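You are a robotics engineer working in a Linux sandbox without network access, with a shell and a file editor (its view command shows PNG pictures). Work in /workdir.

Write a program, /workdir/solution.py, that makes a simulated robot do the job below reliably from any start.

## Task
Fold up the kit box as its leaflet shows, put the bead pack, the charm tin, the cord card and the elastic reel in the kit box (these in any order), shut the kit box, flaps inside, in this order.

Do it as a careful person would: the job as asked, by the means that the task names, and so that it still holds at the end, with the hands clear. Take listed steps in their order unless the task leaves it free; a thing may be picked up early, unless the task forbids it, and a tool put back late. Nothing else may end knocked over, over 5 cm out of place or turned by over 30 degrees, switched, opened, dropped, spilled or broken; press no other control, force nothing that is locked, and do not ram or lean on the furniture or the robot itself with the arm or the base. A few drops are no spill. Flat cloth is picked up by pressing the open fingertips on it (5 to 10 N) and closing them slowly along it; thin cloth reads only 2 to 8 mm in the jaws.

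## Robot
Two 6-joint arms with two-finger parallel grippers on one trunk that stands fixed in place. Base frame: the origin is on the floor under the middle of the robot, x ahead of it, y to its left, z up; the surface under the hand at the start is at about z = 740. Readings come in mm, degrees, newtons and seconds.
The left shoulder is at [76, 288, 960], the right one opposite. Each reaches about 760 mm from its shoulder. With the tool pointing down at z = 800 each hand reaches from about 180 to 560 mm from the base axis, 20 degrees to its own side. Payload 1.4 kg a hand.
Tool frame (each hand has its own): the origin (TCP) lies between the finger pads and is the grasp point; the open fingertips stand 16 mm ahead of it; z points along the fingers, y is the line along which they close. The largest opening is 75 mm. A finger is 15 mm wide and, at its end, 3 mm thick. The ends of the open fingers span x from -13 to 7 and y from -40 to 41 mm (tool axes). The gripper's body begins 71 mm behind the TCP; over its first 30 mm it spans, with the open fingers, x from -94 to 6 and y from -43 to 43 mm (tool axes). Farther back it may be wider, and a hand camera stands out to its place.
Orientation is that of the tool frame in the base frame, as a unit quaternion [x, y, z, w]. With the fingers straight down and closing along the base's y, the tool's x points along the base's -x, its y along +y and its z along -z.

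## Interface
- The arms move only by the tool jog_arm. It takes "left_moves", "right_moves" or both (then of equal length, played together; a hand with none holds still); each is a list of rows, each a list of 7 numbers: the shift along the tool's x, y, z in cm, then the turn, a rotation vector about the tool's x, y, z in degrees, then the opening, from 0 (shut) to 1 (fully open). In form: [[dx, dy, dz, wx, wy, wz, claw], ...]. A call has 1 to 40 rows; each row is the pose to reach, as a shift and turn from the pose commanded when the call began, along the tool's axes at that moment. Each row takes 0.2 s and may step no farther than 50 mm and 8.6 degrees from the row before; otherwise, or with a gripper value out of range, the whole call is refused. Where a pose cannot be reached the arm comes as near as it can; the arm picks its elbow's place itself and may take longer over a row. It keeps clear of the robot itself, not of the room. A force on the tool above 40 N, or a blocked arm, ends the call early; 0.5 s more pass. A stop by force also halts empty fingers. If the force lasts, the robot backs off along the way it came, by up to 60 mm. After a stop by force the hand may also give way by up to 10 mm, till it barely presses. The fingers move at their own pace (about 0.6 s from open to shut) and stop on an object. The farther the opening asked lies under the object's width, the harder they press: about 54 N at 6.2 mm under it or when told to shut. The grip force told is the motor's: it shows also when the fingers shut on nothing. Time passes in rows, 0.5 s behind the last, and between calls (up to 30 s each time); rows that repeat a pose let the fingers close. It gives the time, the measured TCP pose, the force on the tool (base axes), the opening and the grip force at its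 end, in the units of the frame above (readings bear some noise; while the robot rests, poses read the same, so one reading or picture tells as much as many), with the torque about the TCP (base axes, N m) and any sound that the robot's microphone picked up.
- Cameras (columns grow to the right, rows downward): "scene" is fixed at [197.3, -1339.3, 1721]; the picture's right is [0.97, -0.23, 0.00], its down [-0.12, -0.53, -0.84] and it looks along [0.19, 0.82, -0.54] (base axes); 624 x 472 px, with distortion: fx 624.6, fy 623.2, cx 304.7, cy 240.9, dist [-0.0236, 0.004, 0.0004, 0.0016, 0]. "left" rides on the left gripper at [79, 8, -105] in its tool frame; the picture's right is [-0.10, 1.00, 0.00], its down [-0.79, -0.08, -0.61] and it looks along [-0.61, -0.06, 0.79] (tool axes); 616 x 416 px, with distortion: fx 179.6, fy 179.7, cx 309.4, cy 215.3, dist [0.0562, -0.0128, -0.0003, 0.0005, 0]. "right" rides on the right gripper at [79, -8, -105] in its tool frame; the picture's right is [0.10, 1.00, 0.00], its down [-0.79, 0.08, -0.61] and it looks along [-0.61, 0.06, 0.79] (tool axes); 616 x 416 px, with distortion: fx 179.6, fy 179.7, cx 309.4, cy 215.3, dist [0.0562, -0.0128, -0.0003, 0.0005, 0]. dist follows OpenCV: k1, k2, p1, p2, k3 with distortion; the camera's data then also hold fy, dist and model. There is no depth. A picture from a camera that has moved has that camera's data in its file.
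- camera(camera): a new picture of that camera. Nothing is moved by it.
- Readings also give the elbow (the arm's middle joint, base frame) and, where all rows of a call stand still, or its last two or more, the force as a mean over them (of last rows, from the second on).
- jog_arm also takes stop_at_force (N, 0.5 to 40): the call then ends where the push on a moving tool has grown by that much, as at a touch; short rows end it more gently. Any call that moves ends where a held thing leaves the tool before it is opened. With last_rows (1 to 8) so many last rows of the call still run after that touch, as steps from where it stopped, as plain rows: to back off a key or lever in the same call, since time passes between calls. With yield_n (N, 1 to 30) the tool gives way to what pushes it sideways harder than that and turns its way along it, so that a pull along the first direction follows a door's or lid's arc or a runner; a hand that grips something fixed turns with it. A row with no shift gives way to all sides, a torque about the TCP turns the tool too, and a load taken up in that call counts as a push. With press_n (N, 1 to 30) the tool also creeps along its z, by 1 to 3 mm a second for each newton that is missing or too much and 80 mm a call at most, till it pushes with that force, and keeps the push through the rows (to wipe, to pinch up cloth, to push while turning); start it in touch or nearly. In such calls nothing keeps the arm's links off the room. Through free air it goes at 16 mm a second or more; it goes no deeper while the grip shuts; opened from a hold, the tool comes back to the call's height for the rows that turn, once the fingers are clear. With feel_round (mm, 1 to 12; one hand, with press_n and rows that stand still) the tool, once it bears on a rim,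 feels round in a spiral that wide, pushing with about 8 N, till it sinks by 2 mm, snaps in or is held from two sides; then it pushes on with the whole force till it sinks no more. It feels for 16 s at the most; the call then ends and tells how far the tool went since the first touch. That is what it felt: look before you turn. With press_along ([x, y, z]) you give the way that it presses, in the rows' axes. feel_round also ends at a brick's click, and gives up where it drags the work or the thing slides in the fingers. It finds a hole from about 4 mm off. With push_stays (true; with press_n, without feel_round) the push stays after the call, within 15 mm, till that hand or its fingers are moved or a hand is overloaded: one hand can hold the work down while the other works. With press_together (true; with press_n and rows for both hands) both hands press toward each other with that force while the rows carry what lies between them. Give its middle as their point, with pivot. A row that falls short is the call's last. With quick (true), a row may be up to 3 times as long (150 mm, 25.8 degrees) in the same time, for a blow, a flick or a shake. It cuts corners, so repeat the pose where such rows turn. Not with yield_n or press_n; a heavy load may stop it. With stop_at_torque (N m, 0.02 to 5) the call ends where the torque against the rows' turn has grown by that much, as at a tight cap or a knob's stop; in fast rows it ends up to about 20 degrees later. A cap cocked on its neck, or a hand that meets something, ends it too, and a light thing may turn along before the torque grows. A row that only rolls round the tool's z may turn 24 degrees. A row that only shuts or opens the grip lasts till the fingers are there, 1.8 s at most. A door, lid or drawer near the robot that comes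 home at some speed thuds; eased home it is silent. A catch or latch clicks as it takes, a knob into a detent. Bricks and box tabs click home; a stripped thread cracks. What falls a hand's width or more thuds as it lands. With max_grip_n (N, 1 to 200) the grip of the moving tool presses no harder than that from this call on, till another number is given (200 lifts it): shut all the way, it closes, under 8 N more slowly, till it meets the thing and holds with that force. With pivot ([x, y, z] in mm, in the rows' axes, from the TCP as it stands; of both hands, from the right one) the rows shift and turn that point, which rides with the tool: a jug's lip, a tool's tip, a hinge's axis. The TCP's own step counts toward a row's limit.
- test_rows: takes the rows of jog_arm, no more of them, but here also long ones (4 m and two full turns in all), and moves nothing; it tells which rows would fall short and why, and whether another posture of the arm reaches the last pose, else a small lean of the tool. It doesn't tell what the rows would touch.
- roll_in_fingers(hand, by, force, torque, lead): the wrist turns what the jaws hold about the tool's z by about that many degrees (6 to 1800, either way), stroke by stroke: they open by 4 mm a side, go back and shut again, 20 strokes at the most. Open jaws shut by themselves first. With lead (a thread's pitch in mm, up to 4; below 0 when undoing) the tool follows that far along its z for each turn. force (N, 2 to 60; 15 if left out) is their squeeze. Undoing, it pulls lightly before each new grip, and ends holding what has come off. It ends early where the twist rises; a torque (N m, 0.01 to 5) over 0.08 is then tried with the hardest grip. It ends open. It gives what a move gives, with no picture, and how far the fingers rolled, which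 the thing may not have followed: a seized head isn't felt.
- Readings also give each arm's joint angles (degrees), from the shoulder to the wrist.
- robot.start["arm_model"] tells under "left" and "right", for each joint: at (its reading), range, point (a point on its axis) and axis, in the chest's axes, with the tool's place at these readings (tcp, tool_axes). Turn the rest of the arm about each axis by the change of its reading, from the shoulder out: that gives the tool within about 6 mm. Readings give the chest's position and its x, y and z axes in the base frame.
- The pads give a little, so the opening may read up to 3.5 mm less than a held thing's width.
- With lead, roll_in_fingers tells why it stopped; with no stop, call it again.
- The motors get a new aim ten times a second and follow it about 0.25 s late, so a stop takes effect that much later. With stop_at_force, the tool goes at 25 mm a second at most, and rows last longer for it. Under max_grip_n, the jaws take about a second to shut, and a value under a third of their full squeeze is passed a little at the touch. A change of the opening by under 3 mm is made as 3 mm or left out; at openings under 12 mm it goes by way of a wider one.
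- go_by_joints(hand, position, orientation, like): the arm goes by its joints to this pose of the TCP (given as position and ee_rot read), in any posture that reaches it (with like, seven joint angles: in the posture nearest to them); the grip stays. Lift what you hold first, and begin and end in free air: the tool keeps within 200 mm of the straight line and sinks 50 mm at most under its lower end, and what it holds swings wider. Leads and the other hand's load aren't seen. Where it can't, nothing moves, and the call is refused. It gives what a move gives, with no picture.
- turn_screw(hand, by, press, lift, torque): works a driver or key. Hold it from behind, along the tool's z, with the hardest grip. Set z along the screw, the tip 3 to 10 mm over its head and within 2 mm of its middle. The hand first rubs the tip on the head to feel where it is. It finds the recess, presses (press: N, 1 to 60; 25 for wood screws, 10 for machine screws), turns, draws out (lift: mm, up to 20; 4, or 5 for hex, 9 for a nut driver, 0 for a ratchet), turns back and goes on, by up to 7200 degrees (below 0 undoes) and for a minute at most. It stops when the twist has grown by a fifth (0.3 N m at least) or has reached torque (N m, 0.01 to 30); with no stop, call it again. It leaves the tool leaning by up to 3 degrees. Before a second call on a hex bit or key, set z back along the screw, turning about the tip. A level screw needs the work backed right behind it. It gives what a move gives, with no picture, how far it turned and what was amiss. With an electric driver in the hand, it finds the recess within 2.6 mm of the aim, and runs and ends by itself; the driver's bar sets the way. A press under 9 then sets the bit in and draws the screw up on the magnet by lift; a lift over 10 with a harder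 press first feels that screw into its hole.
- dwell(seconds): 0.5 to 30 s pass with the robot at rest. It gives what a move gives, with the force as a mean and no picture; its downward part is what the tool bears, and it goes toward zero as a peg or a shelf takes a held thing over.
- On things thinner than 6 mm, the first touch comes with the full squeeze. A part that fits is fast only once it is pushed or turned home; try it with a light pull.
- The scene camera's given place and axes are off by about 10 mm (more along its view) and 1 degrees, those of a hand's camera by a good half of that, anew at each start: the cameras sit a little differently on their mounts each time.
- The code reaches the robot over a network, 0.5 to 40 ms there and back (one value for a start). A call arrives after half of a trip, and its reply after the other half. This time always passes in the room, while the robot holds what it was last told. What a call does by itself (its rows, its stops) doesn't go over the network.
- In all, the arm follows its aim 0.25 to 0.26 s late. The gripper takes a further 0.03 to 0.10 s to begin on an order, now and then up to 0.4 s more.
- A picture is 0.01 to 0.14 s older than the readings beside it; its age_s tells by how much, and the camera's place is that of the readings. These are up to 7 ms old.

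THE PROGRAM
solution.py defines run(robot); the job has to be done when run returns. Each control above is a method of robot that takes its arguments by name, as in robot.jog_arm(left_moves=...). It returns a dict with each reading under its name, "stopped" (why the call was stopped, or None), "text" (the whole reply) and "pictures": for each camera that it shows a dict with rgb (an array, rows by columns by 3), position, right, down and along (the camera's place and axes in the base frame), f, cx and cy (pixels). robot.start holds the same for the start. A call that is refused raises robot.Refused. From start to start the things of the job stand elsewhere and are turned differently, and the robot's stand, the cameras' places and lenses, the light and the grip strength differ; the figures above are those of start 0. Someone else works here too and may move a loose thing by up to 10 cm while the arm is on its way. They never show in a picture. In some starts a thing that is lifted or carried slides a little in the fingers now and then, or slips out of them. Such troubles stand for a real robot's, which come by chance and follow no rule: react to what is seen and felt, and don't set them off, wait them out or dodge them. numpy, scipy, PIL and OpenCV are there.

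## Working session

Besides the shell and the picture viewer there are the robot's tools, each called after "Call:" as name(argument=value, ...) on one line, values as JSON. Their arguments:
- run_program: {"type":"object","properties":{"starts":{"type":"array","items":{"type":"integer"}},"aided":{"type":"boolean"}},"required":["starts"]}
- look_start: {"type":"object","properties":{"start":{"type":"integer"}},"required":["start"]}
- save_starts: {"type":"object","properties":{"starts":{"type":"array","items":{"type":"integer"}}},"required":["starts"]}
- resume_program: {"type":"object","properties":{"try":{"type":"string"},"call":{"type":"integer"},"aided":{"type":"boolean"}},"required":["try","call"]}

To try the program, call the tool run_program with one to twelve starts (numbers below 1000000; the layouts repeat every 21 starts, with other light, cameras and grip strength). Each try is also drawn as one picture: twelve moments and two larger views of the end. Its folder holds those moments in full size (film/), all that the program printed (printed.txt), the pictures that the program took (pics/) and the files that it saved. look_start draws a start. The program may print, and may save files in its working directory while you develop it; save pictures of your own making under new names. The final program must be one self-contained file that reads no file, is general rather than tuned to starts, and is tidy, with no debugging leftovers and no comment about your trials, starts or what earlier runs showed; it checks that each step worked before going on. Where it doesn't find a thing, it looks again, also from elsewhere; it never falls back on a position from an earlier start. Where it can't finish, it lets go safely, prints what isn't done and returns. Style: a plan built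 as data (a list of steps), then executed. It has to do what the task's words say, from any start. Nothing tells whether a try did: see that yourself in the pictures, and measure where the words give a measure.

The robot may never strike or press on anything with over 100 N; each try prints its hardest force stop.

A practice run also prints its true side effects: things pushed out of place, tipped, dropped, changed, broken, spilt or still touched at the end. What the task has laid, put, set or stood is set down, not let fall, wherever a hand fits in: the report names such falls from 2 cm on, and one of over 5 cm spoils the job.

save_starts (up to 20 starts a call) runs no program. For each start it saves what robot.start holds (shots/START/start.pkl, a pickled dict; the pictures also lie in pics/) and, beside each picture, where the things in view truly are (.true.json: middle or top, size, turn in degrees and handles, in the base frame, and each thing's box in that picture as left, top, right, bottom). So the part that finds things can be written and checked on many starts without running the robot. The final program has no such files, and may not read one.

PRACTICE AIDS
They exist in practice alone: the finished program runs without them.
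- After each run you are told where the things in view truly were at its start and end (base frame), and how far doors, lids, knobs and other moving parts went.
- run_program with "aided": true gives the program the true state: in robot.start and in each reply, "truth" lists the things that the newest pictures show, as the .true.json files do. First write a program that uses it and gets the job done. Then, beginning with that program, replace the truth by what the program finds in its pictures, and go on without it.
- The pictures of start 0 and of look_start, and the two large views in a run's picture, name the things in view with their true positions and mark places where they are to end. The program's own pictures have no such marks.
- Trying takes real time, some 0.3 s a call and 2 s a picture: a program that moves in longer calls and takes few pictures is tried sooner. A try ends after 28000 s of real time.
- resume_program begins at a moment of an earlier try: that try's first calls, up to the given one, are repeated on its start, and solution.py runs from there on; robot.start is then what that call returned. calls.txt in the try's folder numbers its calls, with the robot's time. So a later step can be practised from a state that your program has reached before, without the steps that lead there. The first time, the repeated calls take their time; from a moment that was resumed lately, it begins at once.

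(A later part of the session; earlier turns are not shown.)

```bash
cd /workdir; for s in 19 0 18 8; do echo "# $s"; grep -E "RES|FAILED|Error" runs/048_start$s/log.txt | cut -c1-100; done
```

```text
# 19
RES left backs8 0,10,15 z0 2 off 7
RES left chis30/-15/8 0,0 z0 9 off 48
RES left chis45/-25/8 0,0 z0 10 off 46
RES left chis30/-15/12 0,0 z0 14 off 68
RES left pad8 0,6,13 z0 3 off 5
RES left pad12 0,4,13 z0 3 off 4
RES left chis60/-10/10 0,0 z0 5 off 63
RES gbj [-2.9, -1.0, 1.8] 8|right_joint angles: [28.6, 37.9, 0.0, 91.1, 17.7, 66.0, 39.0]|right_elbo
RES right backs8 0,12,3 z0 2 off 25
RES right chis30/-15/8 3,3 z0 5 off 47
RES right chis45/-25/8 0,2 z0 9 off 44
RES right chis30/-15/12 3,3 z0 5 off 67
RES right pad8 3,13,18 z0 2 off 6
RES right pad12 3,15,23 z0 3 off 5
RES right chis60/-10/10 7,22,32 z0 4 off 10
RES gbj [-2.8, 0.3, 1.8] 7|right_joint angles: [23.0, 51.8, 0.0, 58.8, 69.4, 77.6, 54.1]|right_elbow
# 0
RES left backs8 0,4,12 z0 1 off 6
RES left chis30/-15/8 0,0 z0 5 off 45
RES left chis45/-25/8 0,0 z0 8 off 47
RES left chis30/-15/12 0,0 z0 11 off 67
RES left pad8 0,1,11 z0 0 off 14
RES left pad12 0,0 z0 7 off 72
RES left chis60/-10/10 0,0 z0 8 off 60
RES gbj [-1.5, 0.5, 2.9] .5|right_joint angles: [37.5, 40.4, 0.0, 88.9, 18.5, 77.1, 62.7]|right_elbo
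RES right backs8 1,0 z0 2 off 36
RES right chis30/-15/8 0,0 z0 17 off 47
RES right chis45/-25/8 0,0 z0 14 off 45
RES right chis30/-15/12 0,0 z0 28 off 66
RES right pad8 0,0 z0 3 off 48
RES right pad12 4,0 z0 4 off 69
RES right chis60/-10/10 0,0 z0 21 off 59
RES gbj [-0.5, -3.3, -0.2] .6|right_joint angles: [31.9, 53.0, 0.0, 58.0, 72.5, 76.3, 79.8]|right_el
# 18
RES left backs8 0,9,18 z0 -0 off 8
RES left chis30/-15/8 2,2 z0 3 off 39
RES left chis45/-25/8 0,2 z0 6 off 38
RES left chis30/-15/12 2,2 z0 17 off 56
RES left pad8 2,11,18 z0 0 off 9
RES left pad12 5,17,27 z0 2 off 10
RES left chis60/-10/10 11,29,42 z0 3 off 15
RES gbj [-3.4, -0.4, 4.7] 7.4|right_joint angles: [31.4, 40.6, 0.0, 85.5, 29.4, 61.7, 29.6]|right_el
RES right backs8 0,9,17 z0 2 off 7
RES right chis30/-15/8 2,2 z0 6 off 51
RES right chis45/-25/8 0,0 z0 9 off 49
RES right chis30/-15/12 0,0 z0 17 off 73
RES right pad8 0,6,14 z0 2 off 7
RES right pad12 1,8,15 z0 2 off 6
RES right chis60/-10/10 4,12,22 z0 5 off 4
RES gbj [-1.0, 0.7, 5.5] 3.3|right_joint angles: [27.0, 60.6, 0.0, 42.1, 81.1, 79.8, 45.1]|right_elb
# 8
RES left backs8 0,3,11 z0 3 off 5
RES left chis30/-15/8 unreachable -42
RES left chis45/-25/8 unreachable -102
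RES left chis30/-15/12 unreachable -42
RES left pad8 0,5,11 z0 4 off 6
RES left pad12 0,4,6 z0 4 off 11
RES left chis60/-10/10 unreachable -47
RES gbj [-1.5, 3.6, -0.2] .5|right_joint angles: [32.4, 38.2, 0.0, 92.8, 13.8, 79.8, 58.8]|right_elb
RES right backs8 0,0 z0 4 off 33
RES right chis30/-15/8 0,0 z0 15 off 45
RES right chis45/-25/8 0,0 z0 15 off 43
RES right chis30/-15/12 0,0 z0 28 off 64
RES right pad8 0,0 z0 4 off 43
RES right pad12 0,0 z0 4 off 66
RES right chis60/-10/10 0,0 z0 19 off 57
RES gbj [-2.1, -1.5, 0.6] .6|right_joint angles: [26.0, 48.1, 0.0, 67.2, 63.2, 78.2, 76.6]|right_elb
```

```bash
cd /workdir && for s in 0 8 18; do echo "# $s"; sed -n '/== 1/,$p' runs/048_start$s/log.txt | grep -B6 -E "RES right (backs8|pad8)" | sed -E 's/-0([,)])/0\1/g; s/<module>\/|spied_att\///' | cut -c1-150; done
```

```text
# 0
73 p1894/hold L(-47,-4,3)e(-2,-4,2)F(0,0,-20)
74 p1895 L(-46,-4,3)e(-1,-4,2)F(0,0,-20) R(153,0,7)e(2,0,-1)
75 p1896 L(-46,-4,3)e(-1,-4,1)F(0,0,-20) R(155,-2,2)e(5,-2,2)F(0,0,-3)
76 p1897 L(-44,-5,3)e(1,-5,1)F(2,0,-20) R(137,-12,2)e(-6,-12,2)F(-4,0,-3)
77 p1898 L(-44,-5,2)e(1,-5,1)F(4,0,-20) R(137,-13,2)e(-5,-13,2)F(-8,0,-3)
78 p1903 L(-44,-6,2)e(1,-6,1)F(4,0,-20) R(111,-12,21)e(-31,-12,12)F(-8,0,0)
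RES right backs8 1,0 z0 2 off 36
--
97 p1908 L(-44,-4,3)e(1,-4,1)F(3,0,-20) R(126,-7,45)e(-26,-7,19)F(-6,0,0)
98 p1895 L(-44,-4,3)e(1,-4,1)F(3,0,-20) R(117,-1,14)e(2,-1,-1)g75
99 p1896 L(-44,-4,3)e(1,-4,1)F(3,0,-20) R(119,-2,8)e(6,-2,2)F(0,0,-3)g75
100 p1897 L(-44,-5,3)e(1,-5,1)F(2,0,-20) R(103,-8,9)e(1,-8,2)F(-4,0,-3)g75
101 p1898 L(-44,-4,3)e(1,-4,1)F(4,0,-20) R(99,-10,9)e(-4,-10,3)F(-8,0,-3)g75
102 p1903 L(-44,-5,2)e(1,-5,1)F(4,0,-20) R(65,-15,41)e(-38,-15,26)F(-8,0,0)g75
RES right pad8 0,0 z0 3 off 48
# 8
50 p1894/hold L(-43,-2,9)e(2,-2,8)F(0,0,-20)
51 p1895 L(-44,-2,9)e(1,-2,8)F(0,0,-20) R(153,-3,7)e(1,-3,-1)
52 p1896 L(-44,-2,9)e(1,-2,8)F(0,0,-20) R(154,-3,4)e(4,-3,4)F(0,0,-3)
53 p1897 L(-41,-3,9)e(4,-3,7)F(2,0,-20) R(152,-5,4)e(10,-5,4)F(-4,0,-3)
54 p1898 L(-41,-4,8)e(4,-4,7)F(4,0,-20) R(141,-7,4)e(-1,-7,4)F(-8,0,-3)
55 p1903 L(-41,-4,8)e(4,-4,7)F(4,0,-20) R(112,-10,21)e(-30,-10,11)F(-8,0,0)
RES right backs8 0,0 z0 4 off 33
--
74 p1908 L(-41,-3,9)e(4,-3,8)F(3,0,-20) R(127,-6,44)e(-25,-6,19)F(-6,0,0)
75 p1895 L(-41,-3,9)e(4,-3,8)F(3,0,-20) R(115,-1,13)e(1,-1,-1)g75
76 p1896 L(-41,-3,9)e(4,-3,8)F(3,0,-20) R(117,-2,10)e(4,-2,4)F(0,0,-3)g75
77 p1897 L(-41,-2,9)e(4,-2,8)F(2,0,-20) R(115,-3,9)e(13,-3,3)F(-4,0,-3)g75
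78 p1898 L(-41,-3,9)e(4,-3,8)F(4,0,-20) R(102,-8,11)e(0,-8,4)F(-8,0,-3)g75
79 p1903 L(-41,-3,9)e(4,-3,7)F(4,0,-20) R(68,-14,37)e(-35,-14,20)F(-8,0,0)g75
RES right pad8 0,0 z0 4 off 43
# 18
76 p1895 L(-49,-4,2)e(-4,-4,1)F(0,0,-20) R(152,-1,8)e(1,-1,0)
77 p1896 L(-49,-4,2)e(-4,-4,0)F(0,0,-20) R(152,-5,1)e(3,-5,1)F(0,0,-3)
78 p1897 L(-49,-4,3)e(-4,-4,1)F(2,0,-20) R(139,-6,2)e(-4,-6,2)F(-4,0,-3)
79 p1898 L(-49,-4,3)e(-4,-4,1)F(4,0,-20) R(139,-6,2)e(-3,-6,2)F(-8,0,-3)
80 p1903 L(-49,-4,3)e(-4,-4,2)F(4,0,-20) R(140,-7,8)e(-3,-7,0)F(-8,0,0) RS=9
81 p1903 L(-49,-4,3)e(-4,-4,1)F(4,0,-20) R(139,-6,15)e(-2,-6,0)F(-9,0,1) RS=17
RES right backs8 0,9,17 z0 2 off 7
--
101 p1895 L(-47,-3,3)e(-2,-3,1)F(3,0,-20) R(114,0,15)e(-1,0,0)g75
102 p1896 L(-47,-3,3)e(-2,-3,1)F(3,0,-20) R(115,-4,8)e(2,-4,1)F(0,0,-3)g75
103 p1897 L(-47,-3,3)e(-2,-3,2)F(2,0,-20) R(105,-6,8)e(2,-6,1)F(-4,0,-3)g75
104 p1898 L(-47,-3,3)e(-2,-3,2)F(4,0,-20) R(101,-6,8)e(-1,-6,2)F(-8,0,-3)g75
105 p1903 L(-47,-3,3)e(-2,-3,2)F(4,0,-20) R(101,-7,13)e(-1,-7,-2)F(-8,0,0)g75 RS=6
106 p1903 L(-47,-3,3)e(-2,-3,2)F(4,0,-20) R(101,-7,18)e(-1,-7,-2)F(-9,0,1)g75 RS=14
RES right pad8 0,6,14 z0 2 off 7
```

```bash
cd /workdir && wc -l src/*.py dev/*.py
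```

```text
   215 src/a_geometry.py
   123 src/b_card.py
   353 src/c_vision.py
   184 src/d_motion.py
   122 src/e_scene.py
   133 src/f_planner.py
   105 src/g_strokes.py
   223 src/h_job.py
   408 src/i_steps.py
    10 dev/b.py
    59 dev/ba.py
    22 dev/body.py
    17 dev/body2.py
    19 dev/dry.py
    21 dev/e1.py
    11 dev/e10.py
    17 dev/e11.py
    23 dev/e12.py
    37 dev/e13.py
    20 dev/e14.py
    25 dev/e15.py
    24 dev/e16.py
    19 dev/e17.py
    16 dev/e18.py
    29 dev/e19.py
    21 dev/e2.py
    12 dev/e20.py
    23 dev/e21.py
    12 dev/e22.py
     9 dev/e23.py
     9 dev/e24.py
    14 dev/e25.py
    20 dev/e26.py
    10 dev/e27.py
    15 dev/e28.py
    16 dev/e29.py
    15 dev/e3.py
    17 dev/e30.py
    20 dev/e31.py
    46 dev/e32.py
    36 dev/e33.py
    23 dev/e34.py
    41 dev/e35.py
    36 dev/e36.py
    32 dev/e37.py
    31 dev/e38.py
    22 dev/e39.py
    14 dev/e4.py
    17 dev/e5.py
    23 dev/e6.py
    18 dev/e7.py
    25 dev/e8.py
    24 dev/e9.py
    49 dev/flat.py
    29 dev/kin.py
    27 dev/lay.py
     9 dev/ld.py
    42 dev/lib0.py
    71 dev/lib1.py
     9 dev/mk.py
    45 dev/model.py
    16 dev/mont.py
   115 dev/ops.py
    51 dev/p1.py
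    18 dev/rect.py
    95 dev/rig2.py
    42 dev/rig3.py
    12 dev/show.py
    39 dev/t.py
    17 dev/t_cal.py
    13 dev/t_col.py
    26 dev/t_map.py
    24 dev/t_mid.py
    28 dev/t_plan.py
    30 dev/t_tab.py
     5 dev/t_view.py
    12 dev/top.py
   173 dev/wrap.py
    20 dev/x1.py
  3853 total
```

```bash
cd /workdir && cat src/a_*.py src/b_*.py
```

```text
"""Fold up the kit box, put the four goods into it and shut it.

Lengths are in mm, angles in degrees and forces in N.  The box frame has its
origin on the table under the middle of the box's floor, x toward its right
side, y toward its lid and z up.  The job is the list PLAN at the end.
"""
import itertools
from dataclasses import dataclass, field
from functools import partial

import cv2
import numpy as np
from scipy import ndimage, sparse
from scipy.spatial import cKDTree
from scipy.spatial.transform import Rotation

HANDS = ("left", "right")
OTHER = {"left": "right", "right": "left"}
SIGN = {"left": -1.0, "right": 1.0}
TABLE = 740.0
X, Y, Z = np.eye(3)


class Failed(Exception):
    """A step did not have its effect."""


# ---------------------------------------------------------------- geometry

def cos(angle):
    return np.cos(np.radians(angle))


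def sin(angle):
    return np.sin(np.radians(angle))


def bearing(x, y):
    return np.degrees(np.arctan2(y, x))


def wrap(angle):
    return (angle + 180.0) % 360.0 - 180.0


def norm(v):
    return np.linalg.norm(v, axis=-1)


def unit(v):
    v = np.asarray(v, float)
    return v / np.maximum(norm(v), 1e-9)[..., None]


def turn(axis, angle):
    """The rotation by an angle about a unit axis."""
    x, y, z = axis
    skew = np.array([[0, -z, y], [z, 0, -x], [-y, x, 0]], float)
    return np.eye(3) + sin(angle) * skew + (1 - cos(angle)) * skew @ skew


def rotation_vector(R):
    return np.degrees(Rotation.from_matrix(R).as_rotvec())


def pose(R=np.eye(3), p=(0, 0, 0)):
    T = np.eye(4)
    T[:3, :3], T[:3, 3] = R, p
    return T


def shift(x=0.0, y=0.0, z=0.0):
    return pose(p=(x, y, z))


def inverse(T):
    return pose(T[:3, :3].T, -T[:3, :3].T @ T[:3, 3])


def apply(T, points):
    return np.asarray(points, float) @ T[:3, :3].T + T[:3, 3]


def about(point, axis, angle):
    """The turn about an axis through a point."""
    R = turn(axis, angle)
    return pose(R, point - R @ point)


def blend(A, B, share):
    step = rotation_vector(A[:3, :3].T @ B[:3, :3])
    return pose(A[:3, :3] @ turn(unit(step), share * norm(step)),
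                A[:3, 3] + share * (B[:3, 3] - A[:3, 3]))


def steps_between(A, B, mm, degrees):
    """How many steps of at most that size lead from one pose to another."""
    D = inverse(A) @ B
    return max(1, int(np.ceil(max(norm(D[:3, 3]) / mm, norm(rotation_vector(D[:3, :3])) / degrees))))


def on_table(places):
    """The frames at places (x, y, yaw) on the table."""
    places = np.asarray(places, float)
    T = np.zeros(places.shape[:-1] + (4, 4))
    T[..., 0, 0] = T[..., 1, 1] = cos(places[..., 2])
    T[..., 1, 0] = sin(places[..., 2])
    T[..., 0, 1] = -T[..., 1, 0]
    T[..., :2, 3] = places[..., :2]
    T[..., 2, 2:] = 1.0, TABLE
    T[..., 3, 3] = 1.0
    return T


def grid(*ranges):
    return np.stack(np.meshgrid(*ranges, indexing="ij"), -1).reshape(-1, len(ranges)).astype(float)


# ---------------------------------------------------------------- the arms

SHOULDER = {"left": np.array([60.0, 300.0, 960.0]), "right": np.array([60.0, -300.0, 960.0])}
SHOULDER_LINK, UPPER_ARM, FOREARM, FOREARM_BEND, WRIST_LINK = 20.0, 264.0, 252.2, 13.76, 74.0
WRIST_TO_TCP = np.array([44.0, 0.0, 166.3])
LIMITS = np.array([[-148, 173], [-88, 118], [2, 175], [-88, 88], [2, 178], [-118, 118]], float)
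APEX = np.array([6.5, 0.0, 15.5])       # the point of the shut fingers, in the tool frame
OPENING = 75.0


def arm_chain(hand, q):
    """The tool's pose, and a point on each joint's axis with that axis."""
    s = SIGN[hand]
    swing = turn(Z, s * q[0])
    shoulder = SHOULDER[hand] + SHOULDER_LINK * swing[:, 0]
    elbow = shoulder + UPPER_ARM * (swing @ turn(Y, q[1]))[:, 2]
    knuckle = elbow + FOREARM * (swing @ turn(Y, q[1] + q[2] - FOREARM_BEND))[:, 2]
    pitched = swing @ turn(Y, q[1] + q[2] + q[3])
    wrist = knuckle + WRIST_LINK * pitched[:, 2]
    R = pitched @ turn(X, s * (q[4] - 90)) @ turn(Z, s * q[5])
    points = np.array([SHOULDER[hand], shoulder, elbow, knuckle, wrist, wrist])
    axes = np.array([s * Z, swing[:, 1], swing[:, 1], swing[:, 1], s * pitched[:, 0], s * R[:, 2]])
    return pose(R, wrist + R @ WRIST_TO_TCP), points, axes


def tool_at(hand, q):
    return arm_chain(hand, q)[0]


def joints_for(hand, T):
    """The joint angles for tool poses; out of reach, the elbow's comes out overstretched."""
    s, R = SIGN[hand], T[..., :3, :3]
    w = T[..., :3, 3] - R @ WRIST_TO_TCP - SHOULDER[hand]
    heading = bearing(w[..., 0], w[..., 1])
    c, n = cos(heading)[..., None], sin(heading)[..., None]
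    ahead, aside = c * R[..., 0, :] + n * R[..., 1, :], c * R[..., 1, :] - n * R[..., 0, :]
    yaw = -np.degrees(np.arcsin(np.clip(aside[..., 2], -1, 1)))
    pitch = bearing(R[..., 2, 2], ahead[..., 2]) % 360
    roll = bearing(aside[..., 1], aside[..., 0])
    out = np.hypot(w[..., 0], w[..., 1]) - SHOULDER_LINK - WRIST_LINK * sin(pitch)
    up = w[..., 2] - WRIST_LINK * cos(pitch)
    span = np.hypot(out, up)
    cosine = (span ** 2 - UPPER_ARM ** 2 - FOREARM ** 2) / (2 * UPPER_ARM * FOREARM)
    bend = np.degrees(np.arccos(np.clip(cosine, -1, 1)))
    lift = bearing(up, out) - bearing(UPPER_ARM + FOREARM * cos(bend), FOREARM * sin(bend))
    elbow = bend + FOREARM_BEND - np.maximum(span - UPPER_ARM - FOREARM, 0)
    return np.stack([s * heading, lift, elbow, pitch - lift - elbow, 90 + s * yaw, s * roll], -1)


def joint_slack(q):
    """How far the joints stay from their limits and the elbow from being straight."""
    slack = np.minimum(q - LIMITS[:, 0], LIMITS[:, 1] - q).min(-1)
    return np.minimum(slack, 0.6 * (q[..., 2] - FOREARM_BEND - 18))


def hand_balls(hand):
    """Spheres (x, y, z, radius) in the tool frame that cover a gripper and its camera."""
    body = [(x, y, -86, 22) for x in (-76, -44, -12) for y in (-25, 25)]
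    neck = [(-44, 0, z, 33) for z in (-120, -145)] + [(-44, 0, -166, 40)]
    camera = [(80, -8 * SIGN[hand], -116, 24), (45, 0, -125, 10), (15, 0, -125, 10)]
    fingers = [(-20, 0, -50, 22), (-50, 0, -58, 20), (-8, 0, -18, 14)]
    return np.array(body + neck + camera + fingers, float)


BALLS = {hand: hand_balls(hand) for hand in HANDS}


def hands_apart(left, right):
    """The gap between the two hands at these tool poses."""
    a, b = apply(left, BALLS["left"][:, :3]), apply(right, BALLS["right"][:, :3])
    return (norm(a[:, None] - b) - BALLS["left"][:, 3, None] - BALLS["right"][:, 3]).min()


def attitude(toward, lean, pitch=0.0, side=1):
    """A downward tool whose jaws close along the bearing `toward` and which leans that way.

    The camera sits to the left of that bearing (side 1) or to its right (-1),
    and the hand also pitches toward the camera.
    """
    upright = np.column_stack([side * Y, side * X, -Z])
    return turn(Z, toward) @ turn(Y, lean) @ upright @ turn(Y, -pitch)


def facing(camera, pitch=0.0):
    """A downward tool with its camera toward a bearing."""
    return attitude(camera - 90, 0.0, pitch)


def reach(point, R, across=0.0):
    """The tool pose that brings the fingers' point, or one beside it along the jaws, to a point."""
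    return pose(R, np.asarray(point, float) - R @ (APEX + across * Y))


def tip_of(T):
    return apply(T, APEX)


# ---------------------------------------------------------------- the box's card

HALF_CARD = 1.5


@dataclass
class Panel:
    """A convex piece of the flat blank; it folds up about a crease through `hinge`."""
    parent: str
    hinge: tuple
    outward: tuple
    corners: np.ndarray

    def __post_init__(self):
        self.hinge = np.array([*self.hinge, HALF_CARD], float)
        self.outward = np.array([*self.outward, 0], float)
        self.axis = np.cross(self.outward, Z)
        self.corners = np.array(self.corners, float)
        self.width = ((self.corners - self.hinge[:2]) @ self.outward[:2]).max()
        edges = np.roll(self.corners, -1, 0) - self.corners
        self.normals = unit(edges[:, ::-1] * (1, -1))
        self.bounds = (self.normals * self.corners).sum(1)

    def covers(self, points):
        return (points[..., :2] @ self.normals.T <= self.bounds).all(-1)


def make_panels():
    def both(half):
        return half + [(-x, y) for x, y in half[::-1]]

    panels = {
        "floor": Panel(None, (0, 0), (0, 1), both([(96.5, -64), (96.5, 64)])),
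        "front wall": Panel("floor", (0, -64), (0, -1), both([(96.5, -107), (96.5, -64)])),
        "wall top": Panel("front wall", (0, -107), (0, -1), both([(93.5, -114), (93.5, -107)])),
        "inner wall": Panel("wall top", (0, -114), (0, -1), both([(90.9, -154.8), (93.5, -114)])),
        "back wall": Panel("floor", (0, 64), (0, 1), both([(96, 64), (96, 107)])),
        "lid": Panel("back wall", (0, 107), (0, 1), both([(92, 107), (92, 225)])),
        "flap": Panel("lid", (0, 225), (0, 1), both([(86.9, 225), (74.5, 260)])),
    }
    side = [(96.5, -61), (139.6, -61), (139.6, 61), (96.5, 61)]
    front_ear = [(99, -116.3), (127.8, -116.3), (137.8, -96.2), (137.8, -61), (99, -61)]
    back_ear = [(99, 61), (137.4, 61), (137.4, 93.7), (127, 113.8), (99, 113.8)]
    wing = [(92, 114), (99.2, 116.6), (113.4, 129.9), (126.1, 152.9), (126.1, 206.2), (92, 218.7)]
    for hand, s in SIGN.items():
        for name, parent, (x, y), outward, corners in (
                ("side", "floor", (96.5, 0), (s, 0), side),
                ("front ear", f"{hand} side", (118, -61), (0, -1), front_ear),
                ("back ear", f"{hand} side", (118, 61), (0, 1), back_ear),
                ("wing", "lid", (92, 180), (s, 0), wing)):
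            mirrored = (np.array(corners) * (s, 1))[::int(s)]
            panels[f"{hand} {name}"] = Panel(parent, (s * x, y), outward, mirrored)
    return panels


PANELS = make_panels()
NAMES = list(PANELS)
CREASES = NAMES[1:]


def lineage(name):
    """A panel and those that it hangs on."""
    return [name] + lineage(PANELS[name].parent) if name else []


MOVED_BY = np.array([[crease in lineage(name) for crease in CREASES] for name in NAMES])


def fold(angles):
    """Each panel's place in the box frame, as a motion from where it lies in the flat blank."""
    places = {"floor": np.eye(4)}
    for name in CREASES:
        panel = PANELS[name]
        places[name] = places[panel.parent] @ about(panel.hinge, panel.axis, angles.get(name, 0.0))
    return places


def rim_samples(spacing=4.0):
    """Points round the panels: their panel, place, outward normal and whether the card is cut there."""
    owners, points, normals = [], [], []
    for index, panel in enumerate(PANELS.values()):
        for a, b, normal in zip(panel.corners, np.roll(panel.corners, -1, 0), panel.normals):
            for along in np.arange(3.0, norm(b - a) - 2.5, spacing):
                point = a + along * unit(b - a)
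                if not (point[1] < -150 and 32 < abs(point[0]) < 74):       # the tabs
                    owners.append(index)
                    points.append([*point, HALF_CARD])
                    normals.append([*normal, 0.0])
    owners, points, normals = np.array(owners), np.array(points), np.array(normals)
    creased = np.any([panel.covers(points + 0.5 * normals) for panel in PANELS.values()], axis=0)
    return owners, points + HALF_CARD * normals * creased[:, None], normals, ~creased


def face_samples(spacing=12.0):
    """Points within the panels, with their panel."""
    points = grid(np.arange(-132, 133, spacing), np.arange(-150, 256, spacing), [HALF_CARD])
    owners = np.full(len(points), -1)
    for index, panel in enumerate(PANELS.values()):
        owners[(points[:, :2] @ panel.normals.T <= panel.bounds - 3).all(1)] = index
    return owners[owners >= 0], points[owners >= 0]


RIM_OWNER, RIM_POINT, RIM_NORMAL, RIM_CUT = rim_samples()
FACE_OWNER, FACE_POINT = face_samples()


def carried(places, owners, points):
    """Points of the flat blank, moved with their panels."""
    return np.einsum("nij,nj->ni", places[owners, :3, :3], points) + places[owners, :3, 3]


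def first_card(places, eye, rays):
    """How many times its length each ray from the eye goes till it meets the card."""
    nearest = np.full(len(rays), np.inf)
    for panel, place in zip(PANELS.values(), places):
        start, way = apply(inverse(place), eye), rays @ place[:3, :3]
        face = HALF_CARD + np.sign(start[2] - HALF_CARD) * HALF_CARD
        far = (face - start[2]) / np.where(abs(way[:, 2]) < 1e-9, 1e-9, way[:, 2])
        hit = (far > 0) & (far < nearest) & panel.covers(start + far[:, None] * way)
        nearest[hit] = far[hit]
    return nearest
```

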